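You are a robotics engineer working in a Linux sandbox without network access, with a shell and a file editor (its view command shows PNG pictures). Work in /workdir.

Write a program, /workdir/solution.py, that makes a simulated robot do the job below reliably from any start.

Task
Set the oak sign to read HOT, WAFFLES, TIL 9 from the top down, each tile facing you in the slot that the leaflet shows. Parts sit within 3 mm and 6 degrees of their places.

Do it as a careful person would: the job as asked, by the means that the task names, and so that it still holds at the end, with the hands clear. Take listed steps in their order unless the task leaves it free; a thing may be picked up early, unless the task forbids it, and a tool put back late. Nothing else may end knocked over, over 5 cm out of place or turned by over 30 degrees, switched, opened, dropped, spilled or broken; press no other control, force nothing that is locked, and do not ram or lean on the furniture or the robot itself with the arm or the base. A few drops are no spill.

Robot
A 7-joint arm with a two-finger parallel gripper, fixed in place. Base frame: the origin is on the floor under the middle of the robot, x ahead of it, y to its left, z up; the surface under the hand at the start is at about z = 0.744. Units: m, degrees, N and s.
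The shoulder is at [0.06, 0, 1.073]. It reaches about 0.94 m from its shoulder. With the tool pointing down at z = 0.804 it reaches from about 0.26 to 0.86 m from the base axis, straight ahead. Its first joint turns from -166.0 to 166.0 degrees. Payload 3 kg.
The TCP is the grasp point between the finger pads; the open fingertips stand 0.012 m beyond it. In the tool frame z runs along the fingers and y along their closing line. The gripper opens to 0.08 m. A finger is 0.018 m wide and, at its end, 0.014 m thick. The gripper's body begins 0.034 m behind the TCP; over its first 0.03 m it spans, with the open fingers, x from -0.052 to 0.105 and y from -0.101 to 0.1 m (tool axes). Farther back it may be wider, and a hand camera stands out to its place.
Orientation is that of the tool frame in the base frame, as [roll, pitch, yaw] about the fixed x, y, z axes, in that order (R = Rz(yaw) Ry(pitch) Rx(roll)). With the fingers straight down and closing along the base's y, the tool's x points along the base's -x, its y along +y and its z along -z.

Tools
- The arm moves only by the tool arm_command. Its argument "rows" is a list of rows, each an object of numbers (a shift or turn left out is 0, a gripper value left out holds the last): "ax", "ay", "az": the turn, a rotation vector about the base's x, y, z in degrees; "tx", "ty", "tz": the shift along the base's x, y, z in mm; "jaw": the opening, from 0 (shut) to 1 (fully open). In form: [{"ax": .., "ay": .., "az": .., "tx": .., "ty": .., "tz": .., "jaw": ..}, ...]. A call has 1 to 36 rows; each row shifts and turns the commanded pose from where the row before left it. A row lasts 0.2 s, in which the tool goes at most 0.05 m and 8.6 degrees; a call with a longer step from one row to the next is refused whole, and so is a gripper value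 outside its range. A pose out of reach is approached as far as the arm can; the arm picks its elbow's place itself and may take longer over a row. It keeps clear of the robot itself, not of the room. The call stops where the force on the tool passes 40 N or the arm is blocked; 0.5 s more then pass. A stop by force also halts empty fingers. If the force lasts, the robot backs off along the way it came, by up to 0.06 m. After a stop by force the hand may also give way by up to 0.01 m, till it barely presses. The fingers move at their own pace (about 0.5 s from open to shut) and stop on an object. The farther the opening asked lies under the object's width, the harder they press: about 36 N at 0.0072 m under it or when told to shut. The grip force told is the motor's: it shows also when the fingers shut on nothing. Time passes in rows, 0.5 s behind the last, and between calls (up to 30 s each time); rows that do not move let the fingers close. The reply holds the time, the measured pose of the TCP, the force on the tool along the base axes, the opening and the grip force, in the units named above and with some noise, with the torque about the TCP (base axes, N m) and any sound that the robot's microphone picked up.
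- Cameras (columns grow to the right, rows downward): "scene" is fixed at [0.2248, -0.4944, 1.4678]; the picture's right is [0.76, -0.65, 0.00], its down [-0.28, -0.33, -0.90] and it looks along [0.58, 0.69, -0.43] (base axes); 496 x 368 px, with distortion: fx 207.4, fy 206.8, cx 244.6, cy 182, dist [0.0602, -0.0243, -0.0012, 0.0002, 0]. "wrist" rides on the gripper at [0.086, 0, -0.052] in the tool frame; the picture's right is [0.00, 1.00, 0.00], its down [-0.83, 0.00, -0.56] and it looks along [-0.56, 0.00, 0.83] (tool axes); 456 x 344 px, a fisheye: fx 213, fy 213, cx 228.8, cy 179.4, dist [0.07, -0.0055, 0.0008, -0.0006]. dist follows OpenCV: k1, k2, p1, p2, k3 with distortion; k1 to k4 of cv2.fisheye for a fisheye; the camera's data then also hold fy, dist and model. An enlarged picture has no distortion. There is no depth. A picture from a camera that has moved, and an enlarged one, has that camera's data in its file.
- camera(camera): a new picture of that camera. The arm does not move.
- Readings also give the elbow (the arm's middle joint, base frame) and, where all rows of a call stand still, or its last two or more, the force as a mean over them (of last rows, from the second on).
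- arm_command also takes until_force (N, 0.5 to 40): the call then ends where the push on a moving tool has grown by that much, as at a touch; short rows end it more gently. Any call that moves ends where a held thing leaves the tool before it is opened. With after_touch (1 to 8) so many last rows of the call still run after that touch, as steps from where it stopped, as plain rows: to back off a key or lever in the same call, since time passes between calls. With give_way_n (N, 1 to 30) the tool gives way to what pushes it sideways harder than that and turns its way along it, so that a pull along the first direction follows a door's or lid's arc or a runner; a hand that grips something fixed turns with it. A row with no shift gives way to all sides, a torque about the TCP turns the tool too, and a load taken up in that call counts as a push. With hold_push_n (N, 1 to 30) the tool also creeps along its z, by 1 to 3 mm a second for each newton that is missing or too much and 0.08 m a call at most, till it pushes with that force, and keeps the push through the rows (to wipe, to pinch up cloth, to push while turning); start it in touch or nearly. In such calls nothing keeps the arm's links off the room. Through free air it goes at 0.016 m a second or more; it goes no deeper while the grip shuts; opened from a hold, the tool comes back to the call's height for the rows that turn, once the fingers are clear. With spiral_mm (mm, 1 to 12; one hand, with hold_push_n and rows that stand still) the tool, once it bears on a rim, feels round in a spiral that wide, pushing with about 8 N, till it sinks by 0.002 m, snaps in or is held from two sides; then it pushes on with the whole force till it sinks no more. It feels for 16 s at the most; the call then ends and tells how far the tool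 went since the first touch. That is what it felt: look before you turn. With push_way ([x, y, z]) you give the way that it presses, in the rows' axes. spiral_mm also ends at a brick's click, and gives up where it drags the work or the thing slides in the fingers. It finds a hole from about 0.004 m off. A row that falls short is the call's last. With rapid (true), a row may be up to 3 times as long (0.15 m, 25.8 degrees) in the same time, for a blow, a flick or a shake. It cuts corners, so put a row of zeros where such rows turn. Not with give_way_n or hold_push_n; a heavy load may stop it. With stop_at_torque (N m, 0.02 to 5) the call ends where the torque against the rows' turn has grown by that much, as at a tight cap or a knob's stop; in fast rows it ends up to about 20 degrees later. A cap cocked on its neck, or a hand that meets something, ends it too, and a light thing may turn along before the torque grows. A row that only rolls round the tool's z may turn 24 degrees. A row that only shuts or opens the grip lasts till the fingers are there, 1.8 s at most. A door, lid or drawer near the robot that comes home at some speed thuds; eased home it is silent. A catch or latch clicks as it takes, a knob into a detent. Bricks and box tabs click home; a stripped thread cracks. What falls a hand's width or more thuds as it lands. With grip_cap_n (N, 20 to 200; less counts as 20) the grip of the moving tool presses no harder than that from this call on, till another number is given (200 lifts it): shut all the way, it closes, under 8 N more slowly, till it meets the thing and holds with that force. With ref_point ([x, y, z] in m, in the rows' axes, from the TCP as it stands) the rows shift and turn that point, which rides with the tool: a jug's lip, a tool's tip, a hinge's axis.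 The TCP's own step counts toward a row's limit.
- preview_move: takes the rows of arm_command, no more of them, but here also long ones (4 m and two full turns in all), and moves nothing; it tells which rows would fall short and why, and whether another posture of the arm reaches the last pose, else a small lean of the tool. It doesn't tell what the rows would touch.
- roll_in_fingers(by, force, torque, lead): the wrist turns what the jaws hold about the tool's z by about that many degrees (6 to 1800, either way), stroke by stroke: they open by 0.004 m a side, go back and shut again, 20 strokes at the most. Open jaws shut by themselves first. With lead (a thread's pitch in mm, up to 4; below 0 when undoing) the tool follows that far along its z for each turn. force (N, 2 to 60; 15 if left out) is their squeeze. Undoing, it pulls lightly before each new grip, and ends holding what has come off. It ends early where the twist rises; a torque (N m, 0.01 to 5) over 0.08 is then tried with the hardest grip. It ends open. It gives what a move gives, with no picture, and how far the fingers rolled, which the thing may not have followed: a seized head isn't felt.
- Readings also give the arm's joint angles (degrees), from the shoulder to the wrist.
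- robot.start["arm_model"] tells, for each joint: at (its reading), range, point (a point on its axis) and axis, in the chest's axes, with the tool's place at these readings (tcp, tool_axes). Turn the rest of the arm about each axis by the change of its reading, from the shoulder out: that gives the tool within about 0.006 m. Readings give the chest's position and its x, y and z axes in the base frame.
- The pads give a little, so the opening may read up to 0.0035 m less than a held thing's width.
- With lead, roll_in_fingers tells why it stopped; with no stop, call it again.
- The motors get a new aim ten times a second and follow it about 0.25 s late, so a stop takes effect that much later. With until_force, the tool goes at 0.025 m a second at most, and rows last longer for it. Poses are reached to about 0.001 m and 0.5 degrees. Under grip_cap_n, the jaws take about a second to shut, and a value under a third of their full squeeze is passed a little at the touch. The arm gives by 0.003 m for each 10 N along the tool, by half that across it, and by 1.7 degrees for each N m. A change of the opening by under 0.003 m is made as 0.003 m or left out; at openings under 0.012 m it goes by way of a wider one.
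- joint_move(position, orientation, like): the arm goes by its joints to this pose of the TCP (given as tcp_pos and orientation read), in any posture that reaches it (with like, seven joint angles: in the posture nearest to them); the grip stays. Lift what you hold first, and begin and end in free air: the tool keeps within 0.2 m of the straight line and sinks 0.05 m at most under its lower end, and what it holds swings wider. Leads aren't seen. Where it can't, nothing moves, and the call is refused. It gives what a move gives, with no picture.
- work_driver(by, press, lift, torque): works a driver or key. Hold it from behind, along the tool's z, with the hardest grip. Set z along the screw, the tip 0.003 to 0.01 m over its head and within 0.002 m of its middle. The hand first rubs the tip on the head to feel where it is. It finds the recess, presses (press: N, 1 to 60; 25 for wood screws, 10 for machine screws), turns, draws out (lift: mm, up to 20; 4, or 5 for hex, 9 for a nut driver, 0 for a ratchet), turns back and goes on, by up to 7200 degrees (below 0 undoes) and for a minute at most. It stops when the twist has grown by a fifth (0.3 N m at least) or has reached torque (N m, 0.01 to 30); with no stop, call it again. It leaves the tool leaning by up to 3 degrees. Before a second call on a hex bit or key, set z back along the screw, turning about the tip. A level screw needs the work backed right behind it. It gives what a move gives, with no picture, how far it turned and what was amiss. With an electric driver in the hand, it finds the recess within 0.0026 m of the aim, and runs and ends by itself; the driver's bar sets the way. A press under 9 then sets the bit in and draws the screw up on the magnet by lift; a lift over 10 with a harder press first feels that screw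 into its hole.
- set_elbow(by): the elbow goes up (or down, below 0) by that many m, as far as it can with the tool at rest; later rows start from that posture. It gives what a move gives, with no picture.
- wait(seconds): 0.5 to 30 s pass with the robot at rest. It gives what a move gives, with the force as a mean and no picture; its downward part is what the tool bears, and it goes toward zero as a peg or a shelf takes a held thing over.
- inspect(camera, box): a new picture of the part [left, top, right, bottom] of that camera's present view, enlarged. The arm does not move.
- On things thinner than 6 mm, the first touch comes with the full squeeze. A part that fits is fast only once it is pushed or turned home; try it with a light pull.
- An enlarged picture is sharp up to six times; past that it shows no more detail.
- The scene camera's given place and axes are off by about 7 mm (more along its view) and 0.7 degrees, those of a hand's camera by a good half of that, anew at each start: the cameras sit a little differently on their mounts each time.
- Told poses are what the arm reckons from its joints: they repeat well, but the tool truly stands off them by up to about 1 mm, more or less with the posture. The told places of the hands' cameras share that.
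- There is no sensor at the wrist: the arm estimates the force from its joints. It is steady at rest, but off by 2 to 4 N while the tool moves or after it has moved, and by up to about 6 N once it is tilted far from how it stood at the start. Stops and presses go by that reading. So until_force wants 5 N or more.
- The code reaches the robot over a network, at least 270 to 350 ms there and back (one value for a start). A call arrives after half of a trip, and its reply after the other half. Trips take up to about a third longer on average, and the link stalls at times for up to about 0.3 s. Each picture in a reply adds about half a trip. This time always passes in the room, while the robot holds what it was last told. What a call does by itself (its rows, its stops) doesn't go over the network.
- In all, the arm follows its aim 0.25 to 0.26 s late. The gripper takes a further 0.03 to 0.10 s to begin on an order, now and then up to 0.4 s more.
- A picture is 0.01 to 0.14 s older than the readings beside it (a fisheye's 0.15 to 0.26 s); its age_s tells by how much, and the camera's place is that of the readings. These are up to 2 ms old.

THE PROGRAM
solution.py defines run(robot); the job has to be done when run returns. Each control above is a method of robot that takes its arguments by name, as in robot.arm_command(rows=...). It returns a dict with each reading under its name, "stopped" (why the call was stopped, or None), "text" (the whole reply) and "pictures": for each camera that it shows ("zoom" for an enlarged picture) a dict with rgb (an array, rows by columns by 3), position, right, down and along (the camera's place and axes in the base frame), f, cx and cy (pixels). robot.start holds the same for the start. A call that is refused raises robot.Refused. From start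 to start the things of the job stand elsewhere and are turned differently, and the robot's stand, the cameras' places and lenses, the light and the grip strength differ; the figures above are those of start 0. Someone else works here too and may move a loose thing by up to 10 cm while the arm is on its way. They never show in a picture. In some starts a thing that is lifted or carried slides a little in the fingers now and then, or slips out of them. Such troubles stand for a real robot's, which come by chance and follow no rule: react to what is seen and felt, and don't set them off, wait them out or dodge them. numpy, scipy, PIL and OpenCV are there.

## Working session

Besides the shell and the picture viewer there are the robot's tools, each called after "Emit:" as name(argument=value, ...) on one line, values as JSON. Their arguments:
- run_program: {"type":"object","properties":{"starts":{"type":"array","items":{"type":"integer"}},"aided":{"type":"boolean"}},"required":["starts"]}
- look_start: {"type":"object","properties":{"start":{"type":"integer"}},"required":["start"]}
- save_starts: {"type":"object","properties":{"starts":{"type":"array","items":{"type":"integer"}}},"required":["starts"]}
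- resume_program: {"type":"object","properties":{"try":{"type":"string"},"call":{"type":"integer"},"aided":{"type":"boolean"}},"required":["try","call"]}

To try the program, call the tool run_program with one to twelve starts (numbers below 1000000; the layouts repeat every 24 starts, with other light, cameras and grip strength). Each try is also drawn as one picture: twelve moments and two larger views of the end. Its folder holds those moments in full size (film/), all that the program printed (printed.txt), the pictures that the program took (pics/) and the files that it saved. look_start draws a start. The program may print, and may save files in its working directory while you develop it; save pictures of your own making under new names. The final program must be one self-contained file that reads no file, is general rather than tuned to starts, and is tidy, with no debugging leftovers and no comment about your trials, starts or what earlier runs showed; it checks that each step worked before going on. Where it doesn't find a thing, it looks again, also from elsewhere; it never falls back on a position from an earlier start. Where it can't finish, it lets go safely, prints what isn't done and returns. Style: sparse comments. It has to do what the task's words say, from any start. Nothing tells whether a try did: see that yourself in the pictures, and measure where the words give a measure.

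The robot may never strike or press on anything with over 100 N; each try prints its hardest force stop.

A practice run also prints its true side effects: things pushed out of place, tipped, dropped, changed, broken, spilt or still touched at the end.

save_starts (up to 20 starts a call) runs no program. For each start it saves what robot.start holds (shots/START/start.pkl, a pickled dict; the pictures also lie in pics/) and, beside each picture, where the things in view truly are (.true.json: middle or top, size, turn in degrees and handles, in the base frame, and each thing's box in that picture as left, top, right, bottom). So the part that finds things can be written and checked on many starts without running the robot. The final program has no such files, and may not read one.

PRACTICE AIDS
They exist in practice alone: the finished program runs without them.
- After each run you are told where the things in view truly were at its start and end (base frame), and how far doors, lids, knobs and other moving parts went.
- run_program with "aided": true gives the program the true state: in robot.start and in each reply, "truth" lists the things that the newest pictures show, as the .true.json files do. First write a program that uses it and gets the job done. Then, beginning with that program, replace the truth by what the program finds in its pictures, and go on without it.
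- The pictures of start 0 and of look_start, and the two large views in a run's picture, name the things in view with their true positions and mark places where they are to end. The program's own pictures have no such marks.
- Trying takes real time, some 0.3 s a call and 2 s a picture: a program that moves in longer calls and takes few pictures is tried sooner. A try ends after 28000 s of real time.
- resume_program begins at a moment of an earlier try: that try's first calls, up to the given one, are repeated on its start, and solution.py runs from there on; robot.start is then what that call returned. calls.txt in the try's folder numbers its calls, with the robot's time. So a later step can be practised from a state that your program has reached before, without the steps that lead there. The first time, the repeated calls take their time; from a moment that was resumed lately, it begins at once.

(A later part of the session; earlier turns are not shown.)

Emit:
run_program(starts=[7,2040,2043,2044,2045,2046,2047,2048,2049,2050,2051,2052], aided=true)

```text
start 7: the program ran to its end; ended at 687 s after 341 calls; force stops 0; side effects: none; picture: runs/027_start7/film.png
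truly, at the start (base frame, m): oak sign stand middle [0.751, 0.008, 0.8], turned -93.0 degrees; letter a tile middle [1.043, -0.011, 0.783], turned -172.0 degrees; letter e tile middle [0.987, -0.019, 0.783], turned -172.0 degrees; letter f tile middle [0.932, -0.026, 0.783], turned -172.0 degrees; letter f tile middle [1.033, 0.059, 0.783], turned -172.0 degrees; letter h tile middle [0.978, 0.051, 0.783], turned -172.0 degrees; letter i tile middle [0.922, 0.043, 0.783], turned -172.0 degrees; letter l tile middle [1.023, 0.128, 0.783], turned -172.0 degrees; letter l tile middle [0.968, 0.12, 0.783], turned -172.0 degrees; letter o tile middle [0.501, 0.072, 0.783], turned -160.0 degrees; letter s tile middle [0.395, 0.034, 0.783], turned -160.0 degrees; letter t tile middle [0.477, 0.138, 0.783], turned -160.0 degrees; letter t tile middle [0.424, 0.119, 0.783], turned -160.0 degrees; letter w tile middle [0.372, 0.1, 0.783], turned -160.0 degrees; number nine tile middle [0.401, 0.185, 0.783], turned -160.0 degrees; number six tile middle [0.453, 0.204, 0.783], turned -160.0 degrees
truly, at the end (base frame, m): oak sign stand middle [0.757, 0.006, 0.8], turned -94.0 degrees; letter a tile middle [0.751, 0.094, 0.827], turned -94.0 degrees; letter e tile middle [0.739, -0.081, 0.827], turned -94.0 degrees; letter f tile middle [0.745, 0.007, 0.827], turned -94.0 degrees; letter f tile middle [0.748, 0.05, 0.827], turned -94.0 degrees; letter h tile middle [0.797, 0.046, 0.869], turned -94.0 degrees; letter i tile middle [0.698, 0.054, 0.785], turned -94.0 degrees; letter l tile middle [0.742, -0.037, 0.827], turned -94.0 degrees; letter l tile middle [0.695, 0.01, 0.785], turned -94.0 degrees; letter o tile middle [0.794, 0.003, 0.869], turned -94.0 degrees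; letter s tile middle [0.736, -0.125, 0.827], turned -94.0 degrees; letter t tile middle [0.792, -0.041, 0.869], turned -93.0 degrees; letter t tile middle [0.701, 0.098, 0.785], turned -94.0 degrees; letter w tile middle [0.754, 0.138, 0.827], turned -93.0 degrees; number nine tile middle [0.688, -0.077, 0.785], turned -94.0 degrees; letter p tile middle [0.448, 0.053, 0.783], turned -160.0 degrees

start 2040: the program ran to its end; ended at 582 s after 279 calls; force stops 0; side effects: none; picture: runs/027_start2040/film.png
truly, at the start (base frame, m): oak sign stand middle [0.747, 0.021, 0.79], turned -27.0 degrees; letter a tile middle [0.765, -0.311, 0.773], turned 105.0 degrees; letter e tile middle [0.75, -0.257, 0.773], turned 105.0 degrees; letter f tile middle [0.736, -0.203, 0.773], turned 105.0 degrees; letter f tile middle [0.832, -0.294, 0.773], turned 105.0 degrees; letter h tile middle [0.818, -0.239, 0.773], turned 105.0 degrees; letter i tile middle [0.804, -0.185, 0.773], turned 105.0 degrees; letter l tile middle [0.9, -0.276, 0.773], turned 105.0 degrees; letter l tile middle [0.886, -0.222, 0.773], turned 105.0 degrees; letter o tile middle [0.585, 0.258, 0.773], turned 84.0 degrees; letter s tile middle [0.596, 0.369, 0.773], turned 84.0 degrees; letter t tile middle [0.655, 0.251, 0.773], turned 84.0 degrees; letter t tile middle [0.66, 0.307, 0.773], turned 84.0 degrees; letter w tile middle [0.666, 0.362, 0.773], turned 84.0 degrees; number nine tile middle [0.73, 0.3, 0.773], turned 84.0 degrees; waffle sign leaflet middle [0.387, 0.153, 0.87], turned 96.0 degrees
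truly, at the end (base frame, m): oak sign stand middle [0.747, 0.021, 0.79], turned -27.0 degrees; letter a tile middle [0.663, 0.05, 0.817], turned -27.0 degrees; letter e tile middle [0.82, -0.029, 0.817], turned -27.0 degrees; letter f tile middle [0.741, 0.01, 0.817], turned -27.0 degrees; letter f tile middle [0.702, 0.03, 0.817], turned -27.0 degrees; letter h tile middle [0.725, 0.075, 0.859], turned -27.0 degrees; letter i tile middle [0.679, -0.014, 0.775], turned -27.0 degrees; letter l tile middle [0.781, -0.01, 0.817], turned -27.0 degrees; letter l tile middle [0.719, -0.035, 0.775], turned -27.0 degrees; letter o tile middle [0.764, 0.055, 0.859], turned -27.0 degrees; letter s tile middle [0.859, -0.049, 0.817], turned -27.0 degrees; letter t tile middle [0.64, 0.005, 0.775], turned -27.0 degrees; letter t tile middle [0.803, 0.035, 0.859], turned -27.0 degrees; letter w tile middle [0.623, 0.07, 0.817], turned -27.0 degrees; number nine tile middle [0.797, -0.074, 0.775], turned -27.0 degrees; waffle sign leaflet middle [0.387, 0.153, 0.87], turned 96.0 degrees

start 2043: the program ran to its end; ended at 898 s after 418 calls; force stops 0; side effects: none; picture: runs/027_start2043/film.png
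truly, at the start (base frame, m): oak sign stand middle [0.57, 0.518, 0.792], turned 105.0 degrees; letter a tile middle [0.74, 0.11, 0.776], turned 161.0 degrees; letter e tile middle [0.687, 0.128, 0.776], turned 161.0 degrees; letter f tile middle [0.634, 0.146, 0.776], turned 161.0 degrees; letter f tile middle [0.763, 0.176, 0.776], turned 161.0 degrees; letter h tile middle [0.71, 0.194, 0.776], turned 161.0 degrees; letter i tile middle [0.657, 0.213, 0.776], turned 161.0 degrees; letter l tile middle [0.786, 0.243, 0.776], turned 161.0 degrees; letter l tile middle [0.733, 0.261, 0.776], turned 161.0 degrees; letter o tile middle [0.325, 0.618, 0.776], turned 158.0 degrees; letter s tile middle [0.221, 0.66, 0.776], turned 158.0 degrees; letter t tile middle [0.351, 0.683, 0.776], turned 158.0 degrees; letter t tile middle [0.299, 0.704, 0.776], turned 158.0 degrees; letter w tile middle [0.247, 0.725, 0.776], turned 158.0 degrees; number nine tile middle [0.325, 0.769, 0.776], turned 158.0 degrees; letter m tile middle [0.68, 0.279, 0.776], turned 161.0 degrees
truly, at the end (base frame, m): oak sign stand middle [0.569, 0.514, 0.792], turned 106.0 degrees; letter a tile middle [0.604, 0.433, 0.82], turned 106.0 degrees; letter e tile middle [0.556, 0.602, 0.82], turned 106.0 degrees; letter f tile middle [0.58, 0.517, 0.82], turned 106.0 degrees; letter f tile middle [0.592, 0.475, 0.82], turned 106.0 degrees; letter h tile middle [0.545, 0.462, 0.862], turned 106.0 degrees; letter i tile middle [0.641, 0.489, 0.778], turned 106.0 degrees; letter l tile middle [0.568, 0.56, 0.82], turned 106.0 degrees; letter l tile middle [0.629, 0.531, 0.778], turned 106.0 degrees; letter o tile middle [0.533, 0.504, 0.862], turned 106.0 degrees; letter s tile middle [0.545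, 0.644, 0.82], turned 106.0 degrees; letter t tile middle [0.653, 0.446, 0.778], turned 106.0 degrees; letter t tile middle [0.521, 0.546, 0.862], turned 105.0 degrees; letter w tile middle [0.616, 0.39, 0.82], turned 106.0 degrees; number nine tile middle [0.605, 0.616, 0.778], turned 106.0 degrees; letter m tile middle [0.679, 0.279, 0.776], turned 161.0 degrees
Trying again: a tile slipped out of the fingers.
Trying again: a tile slipped out of the fingers.

start 2044: the program ran to its end; ended at 614 s after 305 calls; force stops 0; side effects: none; picture: runs/027_start2044/film.png
truly, at the start (base frame, m): oak sign stand middle [0.339, 0.665, 0.794], turned -127.0 degrees; letter a tile middle [0.169, 0.868, 0.777], turned -57.0 degrees; letter e tile middle [0.199, 0.821, 0.777], turned -57.0 degrees; letter f tile middle [0.229, 0.773, 0.777], turned -57.0 degrees; letter f tile middle [0.11, 0.83, 0.777], turned -57.0 degrees; letter h tile middle [0.14, 0.783, 0.777], turned -57.0 degrees; letter i tile middle [0.17, 0.736, 0.777], turned -57.0 degrees; letter o tile middle [0.606, 0.575, 0.777], turned -79.0 degrees; letter s tile middle [0.628, 0.465, 0.777], turned -79.0 degrees; letter t tile middle [0.538, 0.561, 0.777], turned -79.0 degrees; letter t tile middle [0.549, 0.506, 0.777], turned -79.0 degrees; letter w tile middle [0.56, 0.451, 0.777], turned -79.0 degrees; number nine tile middle [0.48, 0.493, 0.777], turned -79.0 degrees; number six tile middle [0.469, 0.548, 0.777], turned -79.0 degrees; tile holder middle [0.549, 0.506, 0.751], turned -79.0 degrees; letter p tile middle [0.617, 0.52, 0.777], turned -79.0 degrees
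truly, at the end (base frame, m): oak sign stand middle [0.34, 0.668, 0.794], turned -127.0 degrees; letter a tile middle [0.383, 0.745, 0.821], turned -127.0 degrees; letter e tile middle [0.278, 0.604, 0.821], turned -127.0 degrees; letter f tile middle [0.33, 0.675, 0.821], turned -127.0 degrees; letter f tile middle [0.357, 0.71, 0.821], turned -127.0 degrees; letter h tile middle [0.396, 0.68, 0.863], turned -127.0 degrees; letter i tile middle [0.317, 0.74, 0.779], turned -127.0 degrees; letter l tile middle [0.304, 0.64, 0.821], turned -127.0 degrees; letter l tile middle [0.291, 0.705, 0.779], turned -127.0 degrees; letter o tile middle [0.371, 0.644, 0.863], turned -127.0 degrees; letter s tile middle [0.251, 0.569, 0.821], turned -127.0 degrees; letter t tile middle [0.344, 0.61, 0.863], turned -127.0 degrees; letter t tile middle [0.343, 0.776, 0.779], turned -127.0 degrees; letter w tile middle [0.41, 0.78, 0.821], turned -127.0 degrees; number nine tile middle [0.238, 0.635, 0.779], turned -127.0 degrees; letter m tile middle [0.113, 0.698, 0.777], turned -58.0 degrees
Trying again: a tile slipped out of the fingers.

start 2045: the program ran to its end; ended at 520 s after 258 calls; force stops 0; side effects: none; picture: runs/027_start2045/film.png
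truly, at the start (base frame, m): oak sign stand middle [0.409, 0.336, 0.794], turned 73.0 degrees; letter a tile middle [0.276, 0.827, 0.778], turned -32.0 degrees; letter e tile middle [0.324, 0.797, 0.778], turned -32.0 degrees; letter f tile middle [0.371, 0.768, 0.778], turned -32.0 degrees; letter f tile middle [0.239, 0.768, 0.778], turned -32.0 degrees; letter h tile middle [0.287, 0.738, 0.778], turned -32.0 degrees; letter i tile middle [0.334, 0.708, 0.778], turned -32.0 degrees; letter l tile middle [0.202, 0.709, 0.778], turned -32.0 degrees; letter l tile middle [0.249, 0.679, 0.778], turned -32.0 degrees; letter o tile middle [0.636, 0.293, 0.778], turned -21.0 degrees; letter s tile middle [0.741, 0.253, 0.778], turned -21.0 degrees; letter t tile middle [0.611, 0.227, 0.778], turned -21.0 degrees; letter t tile middle [0.663, 0.207, 0.778], turned -21.0 degrees; letter w tile middle [0.716, 0.187, 0.778], turned -21.0 degrees; number nine tile middle [0.638, 0.142, 0.778], turned -21.0 degrees; number six tile middle [0.586, 0.162, 0.778], turned -21.0 degrees
truly, at the end (base frame, m): oak sign stand middle [0.409, 0.336, 0.794], turned 73.0 degrees; letter a tile middle [0.394, 0.249, 0.822], turned 73.0 degrees; letter e tile middle [0.447, 0.417, 0.822], turned 73.0 degrees; letter f tile middle [0.407, 0.29, 0.822], turned 73.0 degrees; letter f tile middle [0.42, 0.333, 0.822], turned 73.0 degrees; letter h tile middle [0.359, 0.305, 0.864], turned 73.0 degrees; letter i tile middle [0.455, 0.276, 0.78], turned 73.0 degrees; letter l tile middle [0.434, 0.375, 0.822], turned 73.0 degrees; letter l tile middle [0.468, 0.318, 0.78], turned 73.0 degrees; letter o tile middle [0.372, 0.347, 0.864], turned 73.0 degrees; letter s tile middle [0.459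, 0.458, 0.822], turned 73.0 degrees; letter t tile middle [0.442, 0.234, 0.78], turned 73.0 degrees; letter t tile middle [0.385, 0.39, 0.864], turned 73.0 degrees; letter w tile middle [0.381, 0.207, 0.822], turned 73.0 degrees; number nine tile middle [0.494, 0.402, 0.78], turned 73.0 degrees; letter p tile middle [0.689, 0.274, 0.778], turned -20.0 degrees

start 2046: the program ran to its end; ended at 664 s after 327 calls; force stops 0; side effects: none; picture: runs/027_start2046/film.png
truly, at the start (base frame, m): oak sign stand middle [0.58, 0.545, 0.789], turned -127.0 degrees; letter a tile middle [0.729, 0.218, 0.773], turned 123.0 degrees; letter e tile middle [0.698, 0.266, 0.773], turned 123.0 degrees; letter f tile middle [0.668, 0.313, 0.773], turned 123.0 degrees; letter f tile middle [0.788, 0.256, 0.773], turned 123.0 degrees; letter h tile middle [0.757, 0.303, 0.773], turned 123.0 degrees; letter i tile middle [0.727, 0.351, 0.773], turned 123.0 degrees; letter l tile middle [0.847, 0.294, 0.773], turned 123.0 degrees; letter l tile middle [0.817, 0.341, 0.773], turned 123.0 degrees; letter o tile middle [0.372, 0.658, 0.773], turned 157.0 degrees; letter s tile middle [0.269, 0.702, 0.773], turned 157.0 degrees; letter t tile middle [0.399, 0.723, 0.773], turned 157.0 degrees; letter t tile middle [0.348, 0.745, 0.773], turned 157.0 degrees; letter w tile middle [0.296, 0.766, 0.773], turned 157.0 degrees; number nine tile middle [0.375, 0.809, 0.773], turned 157.0 degrees; waffle sign leaflet middle [0.164, 0.579, 0.87], turned 136.0 degrees
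truly, at the end (base frame, m): oak sign stand middle [0.57, 0.531, 0.789], turned -127.0 degrees; letter a tile middle [0.614, 0.608, 0.817], turned -127.0 degrees; letter e tile middle [0.507, 0.469, 0.817], turned -128.0 degrees; letter f tile middle [0.561, 0.538, 0.817], turned -128.0 degrees; letter f tile middle [0.587, 0.573, 0.817], turned -127.0 degrees; letter h tile middle [0.627, 0.543, 0.859], turned -128.0 degrees; letter i tile middle [0.548, 0.605, 0.775], turned -127.0 degrees; letter l tile middle [0.534, 0.504, 0.817], turned -127.0 degrees; letter l tile middle [0.521, 0.57, 0.775], turned -128.0 degrees; letter o tile middle [0.6, 0.508, 0.859], turned -128.0 degrees; letter s tile middle [0.481, 0.434, 0.817], turned -128.0 degrees; letter t tile middle [0.573, 0.473, 0.859], turned -128.0 degrees; letter t tile middle [0.575, 0.639, 0.775], turned -128.0 degrees; letter w tile middle [0.641, 0.643, 0.817], turned -127.0 degrees; number nine tile middle [0.467, 0.5, 0.775], turned -127.0 degrees; letter p tile middle [0.321, 0.679, 0.773], turned 158.0 degrees

start 2047: the program ran to its end; ended at 657 s after 316 calls; force stops 0; side effects: none; picture: runs/027_start2047/film.png
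truly, at the start (base frame, m): oak sign stand middle [0.526, 0.52, 0.792], turned 42.0 degrees; letter a tile middle [0.333, 0.74, 0.776], turned -37.0 degrees; letter e tile middle [0.378, 0.706, 0.776], turned -37.0 degrees; letter f tile middle [0.423, 0.673, 0.776], turned -37.0 degrees; letter f tile middle [0.291, 0.684, 0.776], turned -37.0 degrees; letter h tile middle [0.336, 0.65, 0.776], turned -37.0 degrees; letter i tile middle [0.38, 0.617, 0.776], turned -37.0 degrees; letter l tile middle [0.249, 0.628, 0.776], turned -37.0 degrees; letter l tile middle [0.294, 0.594, 0.776], turned -37.0 degrees; letter o tile middle [0.658, 0.298, 0.776], turned -25.0 degrees; letter s tile middle [0.759, 0.251, 0.776], turned -25.0 degrees; letter t tile middle [0.628, 0.235, 0.776], turned -25.0 degrees; letter t tile middle [0.679, 0.211, 0.776], turned -25.0 degrees; letter w tile middle [0.73, 0.187, 0.776], turned -25.0 degrees; number nine tile middle [0.649, 0.148, 0.776], turned -25.0 degrees; letter m tile middle [0.338, 0.561, 0.776], turned -37.0 degrees
truly, at the end (base frame, m): oak sign stand middle [0.526, 0.52, 0.792], turned 42.0 degrees; letter a tile middle [0.469, 0.453, 0.82], turned 41.0 degrees; letter e tile middle [0.6, 0.57, 0.82], turned 42.0 degrees; letter f tile middle [0.501, 0.482, 0.82], turned 42.0 degrees; letter f tile middle [0.534, 0.511, 0.82], turned 42.0 degrees; letter h tile middle [0.468, 0.519, 0.862], turned 42.0 degrees; letter i tile middle [0.535, 0.445, 0.778], turned 42.0 degrees; letter l tile middle [0.567, 0.54, 0.82], turned 42.0 degrees; letter l tile middle [0.568, 0.474, 0.778], turned 42.0 degrees; letter o tile middle [0.501, 0.549, 0.862], turned 42.0 degrees; letter s tile middle [0.633, 0.599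, 0.82], turned 42.0 degrees; letter t tile middle [0.502, 0.415, 0.778], turned 42.0 degrees; letter t tile middle [0.534, 0.578, 0.862], turned 41.0 degrees; letter w tile middle [0.436, 0.424, 0.82], turned 42.0 degrees; number nine tile middle [0.633, 0.533, 0.778], turned 42.0 degrees; number six tile middle [0.598, 0.172, 0.776], turned -25.0 degrees
Trying again: a tile slipped out of the fingers.

start 2048: the program ran to its end; ended at 645 s after 304 calls; force stops 0; side effects: none; picture: runs/027_start2048/film.png
truly, at the start (base frame, m): oak sign stand middle [0.718, -0.22, 0.796], turned 150.0 degrees; letter a tile middle [0.549, -0.518, 0.78], turned 55.0 degrees; letter e tile middle [0.581, -0.472, 0.78], turned 55.0 degrees; letter f tile middle [0.613, -0.426, 0.78], turned 55.0 degrees; letter f tile middle [0.607, -0.558, 0.78], turned 55.0 degrees; letter h tile middle [0.639, -0.512, 0.78], turned 55.0 degrees; letter i tile middle [0.671, -0.466, 0.78], turned 55.0 degrees; letter l tile middle [0.664, -0.598, 0.78], turned 55.0 degrees; letter l tile middle [0.696, -0.552, 0.78], turned 55.0 degrees; letter o tile middle [0.62, 0.054, 0.78], turned 70.0 degrees; letter s tile middle [0.658, 0.16, 0.78], turned 70.0 degrees; letter t tile middle [0.686, 0.031, 0.78], turned 70.0 degrees; letter t tile middle [0.705, 0.083, 0.78], turned 70.0 degrees; letter w tile middle [0.724, 0.136, 0.78], turned 70.0 degrees; number nine tile middle [0.77, 0.06, 0.78], turned 70.0 degrees; waffle sign leaflet middle [0.376, -0.022, 0.877], turned 86.0 degrees
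truly, at the end (base frame, m): oak sign stand middle [0.718, -0.22, 0.796], turned 150.0 degrees; letter a tile middle [0.801, -0.253, 0.824], turned 150.0 degrees; letter e tile middle [0.649, -0.165, 0.824], turned 150.0 degrees; letter f tile middle [0.724, -0.209, 0.824], turned 150.0 degrees; letter f tile middle [0.763, -0.231, 0.824], turned 150.0 degrees; letter h tile middle [0.738, -0.275, 0.866], turned 151.0 degrees; letter i tile middle [0.788, -0.188, 0.782], turned 150.0 degrees; letter l tile middle [0.686, -0.187, 0.824], turned 150.0 degrees; letter l tile middle [0.749, -0.166, 0.782], turned 150.0 degrees; letter o tile middle [0.699, -0.252, 0.866], turned 150.0 degrees; letter s tile middle [0.61, -0.143, 0.824], turned 150.0 degrees; letter t tile middle [0.825, -0.209, 0.782], turned 150.0 degrees; letter t tile middle [0.661, -0.23, 0.866], turned 150.0 degrees; letter w tile middle [0.839, -0.275, 0.824], turned 150.0 degrees; number nine tile middle [0.673, -0.122, 0.782], turned 150.0 degrees; number six tile middle [0.752, 0.007, 0.78], turned 70.0 degrees
Trying again: a tile slipped out of the fingers.

start 2049: the program ran to its end; ended at 749 s after 345 calls; force stops 0; side effects: none; picture: runs/027_start2049/film.png
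truly, at the start (base frame, m): oak sign stand middle [0.411, 0.39, 0.787], turned 170.0 degrees; letter a tile middle [0.472, 0.716, 0.771], turned -63.0 degrees; letter e tile middle [0.497, 0.667, 0.771], turned -63.0 degrees; letter f tile middle [0.523, 0.617, 0.771], turned -63.0 degrees; letter f tile middle [0.409, 0.685, 0.771], turned -63.0 degrees; letter h tile middle [0.435, 0.635, 0.771], turned -63.0 degrees; letter i tile middle [0.46, 0.585, 0.771], turned -63.0 degrees; letter l tile middle [0.347, 0.653, 0.771], turned -63.0 degrees; letter l tile middle [0.373, 0.603, 0.771], turned -63.0 degrees; letter o tile middle [0.629, 0.163, 0.771], turned -112.0 degrees; letter s tile middle [0.587, 0.059, 0.771], turned -112.0 degrees; letter t tile middle [0.564, 0.189, 0.771], turned -112.0 degrees; letter t tile middle [0.543, 0.137, 0.771], turned -112.0 degrees; letter w tile middle [0.522, 0.085, 0.771], turned -112.0 degrees; number nine tile middle [0.479, 0.163, 0.771], turned -112.0 degrees; letter m tile middle [0.398, 0.553, 0.771], turned -63.0 degrees
truly, at the end (base frame, m): oak sign stand middle [0.411, 0.39, 0.787], turned 170.0 degrees; letter a tile middle [0.5, 0.387, 0.815], turned 170.0 degrees; letter e tile middle [0.326, 0.418, 0.815], turned 170.0 degrees; letter f tile middle [0.456, 0.394, 0.815], turned 170.0 degrees; letter f tile middle [0.413, 0.402, 0.815], turned 170.0 degrees; letter h tile middle [0.447, 0.345, 0.857], turned 170.0 degrees; letter i tile middle [0.465, 0.444, 0.773], turned 170.0 degrees; letter l tile middle [0.369, 0.41, 0.815], turned 170.0 degrees; letter l tile middle [0.421, 0.451, 0.773], turned 170.0 degrees; letter o tile middle [0.404, 0.353, 0.857], turned 170.0 degrees; letter s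 tile middle [0.283, 0.425, 0.815], turned 170.0 degrees; letter t tile middle [0.36, 0.361, 0.857], turned 170.0 degrees; letter t tile middle [0.508, 0.436, 0.773], turned 170.0 degrees; letter w tile middle [0.543, 0.38, 0.815], turned 170.0 degrees; number nine tile middle [0.335, 0.466, 0.773], turned 170.0 degrees; letter m tile middle [0.399, 0.553, 0.771], turned -63.0 degrees
Trying again: a tile slipped out of the fingers.

start 2050: the program ran to its end; ended at 735 s after 334 calls; force stops 0; side effects: none; picture: runs/027_start2050/film.png
truly, at the start (base frame, m): oak sign stand middle [0.769, -0.146, 0.794], turned -16.0 degrees; letter a tile middle [0.549, -0.457, 0.777], turned 85.0 degrees; letter e tile middle [0.553, -0.402, 0.777], turned 85.0 degrees; letter f tile middle [0.558, -0.346, 0.777], turned 85.0 degrees; letter f tile middle [0.618, -0.463, 0.777], turned 85.0 degrees; letter h tile middle [0.623, -0.408, 0.777], turned 85.0 degrees; letter i tile middle [0.628, -0.352, 0.777], turned 85.0 degrees; letter l tile middle [0.688, -0.469, 0.777], turned 85.0 degrees; letter l tile middle [0.693, -0.413, 0.777], turned 85.0 degrees; letter o tile middle [0.679, 0.046, 0.777], turned 73.0 degrees; letter s tile middle [0.712, 0.153, 0.777], turned 73.0 degrees; letter t tile middle [0.746, 0.026, 0.777], turned 73.0 degrees; letter t tile middle [0.762, 0.079, 0.777], turned 73.0 degrees; letter w tile middle [0.779, 0.133, 0.777], turned 73.0 degrees; number nine tile middle [0.829, 0.059, 0.777], turned 73.0 degrees; waffle sign leaflet middle [0.42, -0.038, 0.874], turned 104.0 degrees
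truly, at the end (base frame, m): oak sign stand middle [0.769, -0.146, 0.794], turned -16.0 degrees; letter a tile middle [0.681, -0.133, 0.821], turned -17.0 degrees; letter e tile middle [0.85, -0.183, 0.821], turned -16.0 degrees; letter f tile middle [0.765, -0.158, 0.821], turned -17.0 degrees; letter f tile middle [0.723, -0.145, 0.821], turned -17.0 degrees; letter h tile middle [0.737, -0.097, 0.863], turned -17.0 degrees; letter i tile middle [0.71, -0.193, 0.779], turned -16.0 degrees; letter l tile middle [0.808, -0.17, 0.821], turned -16.0 degrees; letter l tile middle [0.752, -0.206, 0.779], turned -17.0 degrees; letter o tile middle [0.78, -0.11, 0.863], turned -16.0 degrees; letter s tile middle [0.892, -0.195, 0.821], turned -16.0 degrees; letter t tile middle [0.667, -0.181, 0.779], turned -17.0 degrees; letter t tile middle [0.822, -0.122, 0.863], turned -16.0 degrees; letter w tile middle [0.639, -0.12, 0.821], turned -17.0 degrees; number nine tile middle [0.836, -0.231, 0.779], turned -16.0 degrees; letter m tile middle [0.697, -0.358, 0.777], turned 85.0 degrees
Trying again: a tile slipped out of the fingers.

start 2051: the program ran to its end; ended at 638 s after 296 calls; force stops 0; side effects: none; picture: runs/027_start2051/film.png
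truly, at the start (base frame, m): oak sign stand middle [0.585, 0.46, 0.782], turned -21.0 degrees; letter a tile middle [0.752, 0.155, 0.766], turned 106.0 degrees; letter e tile middle [0.736, 0.208, 0.766], turned 106.0 degrees; letter f tile middle [0.721, 0.262, 0.766], turned 106.0 degrees; letter f tile middle [0.819, 0.174, 0.766], turned 106.0 degrees; letter h tile middle [0.803, 0.228, 0.766], turned 106.0 degrees; letter i tile middle [0.788, 0.282, 0.766], turned 106.0 degrees; letter l tile middle [0.886, 0.193, 0.766], turned 106.0 degrees; letter l tile middle [0.871, 0.247, 0.766], turned 106.0 degrees; letter o tile middle [0.348, 0.606, 0.766], turned 133.0 degrees; letter s tile middle [0.271, 0.687, 0.766], turned 133.0 degrees; letter t tile middle [0.399, 0.653, 0.766], turned 133.0 degrees; letter t tile middle [0.361, 0.694, 0.766], turned 133.0 degrees; letter w tile middle [0.322, 0.735, 0.766], turned 133.0 degrees; number nine tile middle [0.412, 0.742, 0.766], turned 133.0 degrees; waffle sign leaflet middle [0.242, 0.378, 0.863], turned 122.0 degrees
truly, at the end (base frame, m): oak sign stand middle [0.585, 0.46, 0.782], turned -21.0 degrees; letter a tile middle [0.499, 0.481, 0.81], turned -21.0 degrees; letter e tile middle [0.662, 0.417, 0.81], turned -21.0 degrees; letter f tile middle [0.581, 0.449, 0.81], turned -21.0 degrees; letter f tile middle [0.54, 0.465, 0.81], turned -21.0 degrees; letter h tile middle [0.558, 0.512, 0.852], turned -21.0 degrees; letter i tile middle [0.521, 0.419, 0.768], turned -21.0 degrees; letter l tile middle [0.621, 0.433, 0.81], turned -21.0 degrees; letter l tile middle [0.562, 0.403, 0.768], turned -21.0 degrees; letter o tile middle [0.599, 0.496, 0.852], turned -21.0 degrees; letter s tile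 middle [0.703, 0.401, 0.81], turned -21.0 degrees; letter t tile middle [0.48, 0.435, 0.768], turned -22.0 degrees; letter t tile middle [0.639, 0.48, 0.852], turned -21.0 degrees; letter w tile middle [0.457, 0.498, 0.81], turned -21.0 degrees; number nine tile middle [0.644, 0.371, 0.768], turned -21.0 degrees; waffle sign leaflet middle [0.242, 0.378, 0.863], turned 122.0 degrees

start 2052: the program ran to its end; ended at 589 s after 288 calls; force stops 0; side effects: none; picture: runs/027_start2052/film.png
truly, at the start (base frame, m): oak sign stand middle [0.795, -0.059, 0.79], turned 93.0 degrees; letter a tile middle [0.655, -0.452, 0.774], turned 116.0 degrees; letter e tile middle [0.63, -0.402, 0.774], turned 116.0 degrees; letter f tile middle [0.605, -0.352, 0.774], turned 116.0 degrees; letter f tile middle [0.718, -0.421, 0.774], turned 116.0 degrees; letter h tile middle [0.693, -0.371, 0.774], turned 116.0 degrees; letter i tile middle [0.668, -0.321, 0.774], turned 116.0 degrees; letter l tile middle [0.78, -0.39, 0.774], turned 116.0 degrees; letter l tile middle [0.755, -0.34, 0.774], turned 116.0 degrees; letter o tile middle [0.74, 0.176, 0.774], turned 119.0 degrees; letter s tile middle [0.686, 0.274, 0.774], turned 119.0 degrees; letter t tile middle [0.801, 0.21, 0.774], turned 119.0 degrees; letter t tile middle [0.774, 0.259, 0.774], turned 119.0 degrees; letter w tile middle [0.747, 0.308, 0.774], turned 119.0 degrees; number nine tile middle [0.835, 0.293, 0.774], turned 119.0 degrees; waffle sign leaflet middle [0.514, 0.173, 0.871], turned 107.0 degrees
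truly, at the end (base frame, m): oak sign stand middle [0.796, -0.063, 0.79], turned 94.0 degrees; letter a tile middle [0.814, -0.15, 0.818], turned 94.0 degrees; letter e tile middle [0.803, 0.025, 0.818], turned 94.0 degrees; letter f tile middle [0.809, -0.062, 0.818], turned 94.0 degrees; letter f tile middle [0.811, -0.105, 0.818], turned 94.0 degrees; letter h tile middle [0.762, -0.109, 0.86], turned 94.0 degrees; letter i tile middle [0.861, -0.102, 0.776], turned 94.0 degrees; letter l tile middle [0.806, -0.018, 0.818], turned 94.0 degrees; letter l tile middle [0.859, -0.058, 0.776], turned 94.0 degrees; letter o tile middle [0.759, -0.065, 0.86], turned 94.0 degrees; letter s tile middle [0.801, 0.07, 0.818], turned 94.0 degrees; letter t tile middle [0.756, -0.022, 0.86], turned 94.0 degrees; letter t tile middle [0.864, -0.146, 0.776], turned 94.0 degrees; letter w tile middle [0.817, -0.194, 0.818], turned 94.0 degrees; number nine tile middle [0.853, 0.03, 0.776], turned 94.0 degrees; number six tile middle [0.862, 0.235, 0.774], turned 116.0 degrees
```

```bash
cd /workdir && ls runs/027_start2043 | head; cat runs/027_start2043/printed.txt | cut -c1-300; ls *.py; for d in runs/027_*; do echo $d; grep -E "SLIDE|TROUBLE|LAID|CRASH|REFUSED|UNSEATED" $d/out.txt | cut -c1-150; done
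```

```text
calls.txt
film
film.png
log.pkl
out.txt
pics
printed.txt
solution.py
Trying again: a tile slipped out of the fingers.
Trying again: a tile slipped out of the fingers.
build.py
cal.py
clean.py
dev.py
dr2.py
drops.py
dry.py
dry2.py
dry3.py
dry4.py
e1.py
ed.py
exp_base.py
extra.py
extra_drop.py
extra_old.py
geo.py
lay.py
lay2.py
lay3.py
lg.py
mkgrip.py
mkloose.py
mont.py
p1.py
p2.py
p3.py
rect.py
solution.py
t.py
t1.py
t10.py
t11.py
t12.py
t13.py
t14.py
t15.py
t16.py
t17.py
t18.py
t19.py
t2.py
t20.py
t21.py
t22.py
t23.py
t24.py
t25.py
t26.py
t3.py
t4.py
t5.py
t6.py
t7.py
t8.py
t9.py
top.py
truth.py
runs/027_start2040
[42] slide SLIDE rack grip [ 0. 70. 57.] goal (697.8,-240.0,737.1,104.3) got (697.9,-241.2,737.3,104.1) 0.6s
[229] slide SLIDE rack grip [56.  0. 57.] goal (817.3,-241.4,736.8,104.3) got (815.1,-241.2,736.7,100.9) 0.4s
runs/027_start2043
[38] slide SLIDE stand grip [-66.  50. 100.] goal (545.7,469.7,739.9,104.9) got (544.0,472.6,740.0,103.8) 0.9s
[48] slide SLIDE rack grip [ 0.  0. 57.] goal (314.5,673.5,739.9,157.6) got (313.6,671.9,739.0,156.4) 0.6s
[146] TROUBLE in insert a tile slipped out of the fingers
[169] put_down LAID [434.7 174.6 773.8] normal [ 8.7 -5.  -0. ] up [ 0.  0. 10.] polar [  23.7    0.4    0.9 -233.6   60.1   44.3] 0.5s
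[278] TROUBLE in insert a tile slipped out of the fingers
[302] put_down LAID [407.3 174.8 746.8] normal [  0.   0. -10.] up [9.8 1.8 0. ] polar [  27.     0.4    0.8 -196.8   -4.3  -14.4] 0.4s
[320] put_down LAID [460.4 149.8 770.1] normal [ 9.8  1.7 -0. ] up [-0.  0. 10.] polar [  20.3    0.4    0.9 -190.4   11.1   62.1] 0.4s
[403] slide SLIDE rack grip [ 0. 70. 57.] goal (298.4,704.1,739.6,157.6) got (302.4,702.5,739.5,154.2) 0.4s
[414] slide SLIDE stand grip [-125.   50.  100.] goal (569.7,517.7,739.9,104.9) got (569.1,513.5,739.5,105.4) 1.1s
runs/027_start2044
[31] slide SLIDE stand grip [125.  50. 100.] goal (327.3,617.2,741.3,-126.5) got (328.1,619.0,741.0,-125.4) 1.0s
[56] slide SLIDE rack grip [-56.  70.  57.] goal (109.9,678.0,741.3,122.8) got (111.1,679.4,740.7,122.9) 0.6s
[228] TROUBLE in insert a tile slipped out of the fingers
[291] slide SLIDE rack grip [-56.  70.  57.] goal (141.2,782.0,740.4,122.8) got (142.8,782.5,740.8,122.6) 0.4s
[302] slide SLIDE stand grip [125.  50. 100.] goal (339.3,665.2,741.3,-126.5) got (340.9,667.5,741.3,-126.7) 1.1s
runs/027_start2045
[30] slide SLIDE rack grip [ 0.  0. 57.] goal (332.2,633.0,742.2,147.7) got (333.0,634.6,741.7,146.2) 0.7s
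[209] slide SLIDE rack grip [-54.3  70.   56.9] goal (287.5,735.5,741.6,147.7) got (291.4,737.3,741.8,144.3) 0.4s
runs/027_start2046
[39] slide SLIDE stand grip [125.  50. 100.] goal (555.6,485.0,737.7,-127.2) got (562.1,500.4,737.2,-126.3) 0.9s
[50] slide SLIDE rack grip [-56.  70.  57.] goal (437.6,669.8,737.6,157.2) got (433.6,667.3,737.0,160.3) 0.6s
[75] slide SLIDE rack grip [ 0.  0. 57.] goal (697.6,258.9,737.6,122.7) got (698.4,259.4,737.3,122.7) 0.7s
[227] slide SLIDE rack grip [ 0.  0. 57.] goal (417.9,622.4,737.6,136.2) got (417.9,622.2,737.0,138.9) 0.5s
[270] slide SLIDE rack grip [ 0.  0. 57.] goal (346.9,743.7,737.2,157.2) got (347.2,744.0,737.1,157.8) 0.4s
[296] slide SLIDE rack grip [56.  0. 57.] goal (755.6,304.3,737.1,122.7) got (755.1,302.9,737.1,119.7) 0.4s
[322] slide SLIDE stand grip [125.  50. 100.] goal (579.6,545.0,737.7,-127.2) got (569.7,531.7,737.2,-127.5) 1.0s
runs/027_start2047
[87] TROUBLE in insert a tile slipped out of the fingers
[110] put_down LAID [183.5 450.3 754.2] normal [-3.4 -0.6 -9.4] up [ 9.3  1.6 -3.4] polar [  75.3    0.5    0.9 -245.4  -11.2   -5.2] 0.3s
[127] put_down LAID [184.2 424.6 770.2] normal [-3.4 -9.4  0. ] up [-0.  0. 10.] polar [  73.6    0.5    0.9 -183.7    4.    63. ] 0.7s
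runs/027_start2048
[36] slide SLIDE rack grip [ 0. 70. 57.] goal (563.2,-466.8,744.2,54.7) got (564.5,-465.9,743.9,54.6) 0.7s
[218] slide SLIDE rack grip [56.  0. 57.] goal (636.6,-511.7,743.7,54.7) got (636.3,-510.2,743.9,51.6) 0.4s
[225] TROUBLE in insert a tile slipped out of the fingers
runs/027_start2049
[28] slide SLIDE rack grip [ 0.  0. 57.] goal (390.2,604.6,735.3,117.2) got (389.3,606.2,734.4,117.3) 0.6s
[172] TROUBLE in insert a tile slipped out of the fingers
[339] slide SLIDE rack grip [-56.  70.  57.] goal (435.5,634.5,734.5,117.2) got (432.6,636.9,734.9,120.1) 0.4s
runs/027_start2050
[98] TROUBLE in insert a tile slipped out of the fingers
[127] put_down LAID [560.3 175.1 772.2] normal [-3.5 -9.4  0. ] up [ 0. -0. 10.] polar [  20.3    0.5    0.9 -130.4  -57.    48.7] 0.3s
runs/027_start2051
[36] slide SLIDE rack grip [ 0. 70. 57.] goal (728.4,197.6,730.4,106.2) got (726.7,198.2,729.9,105.8) 0.7s
[63] slide SLIDE rack grip [ 0.  0. 57.] goal (344.8,664.3,730.4,133.0) got (343.7,665.3,729.9,133.1) 0.6s
[251] slide SLIDE rack grip [56.  0. 57.] goal (802.2,228.4,729.7,106.2) got (800.2,227.9,729.6,103.0) 0.4s
[293] slide SLIDE rack grip [ 0. 70. 57.] goal (359.1,695.8,730.2,133.0) got (361.4,694.2,730.1,130.3) 0.4s
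runs/027_start2052
[39] slide SLIDE stand grip [-66.  50. 100.] goal (746.9,-59.9,737.6,74.9) got (741.5,-62.2,737.3,74.1) 0.9s
[49] slide SLIDE rack grip [-56.   0.  57.] goal (744.4,242.3,737.6,97.9) got (740.8,241.0,737.3,100.4) 0.6s
[272] slide SLIDE rack grip [ 0. 70. 57.] goal (771.3,255.7,737.1,118.9) got (773.6,253.1,737.2,116.3) 0.4s
[283] slide SLIDE stand grip [-125.   50.  100.] goal (794.9,-59.9,737.6,92.9) got (796.9,-63.8,737.5,93.4) 1.1s
runs/027_start7
[32] slide SLIDE rack grip [-62.  -70.   55.4] goal (992.8,-23.2,746.8,-12.8) got (992.4,-20.7,746.2,-10.3) 1.0s
[43] slide SLIDE stand grip [  0.  50. 100.] goal (645.9,9.0,746.8,-93.4) got (642.1,9.7,746.4,-93.6) 0.9s
[54] slide SLIDE rack grip [-60.7 -70.   56. ] goal (842.4,-170.7,746.2,-12.8) got (843.0,-170.8,746.2,-12.2) 0.6s
[64] slide SLIDE rack grip [-56. -70.  57.] goal (798.0,-200.8,746.2,-12.8) got (798.7,-200.9,746.2,-13.6) 0.6s
[245] slide SLIDE rack grip [-54.3  70.   56.9] goal (906.7,-8.3,746.3,29.2) got (906.1,-11.0,746.4,26.2) 0.4s
[255] slide SLIDE rack grip [-60.7   0.   56. ] goal (978.7,51.7,746.3,8.2) got (979.2,49.0,746.4,5.0) 0.4s
[326] slide SLIDE stand grip [-125.   50.  100.] goal (750.9,9.0,746.8,-93.4) got (718.2,26.0,746.2,-110.1) 1.1s
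[336] slide SLIDE stand grip [125.  50. 100.] goal (750.9,9.0,746.8,-93.4) got (756.8,6.7,746.5,-94.0) 1.1s
```

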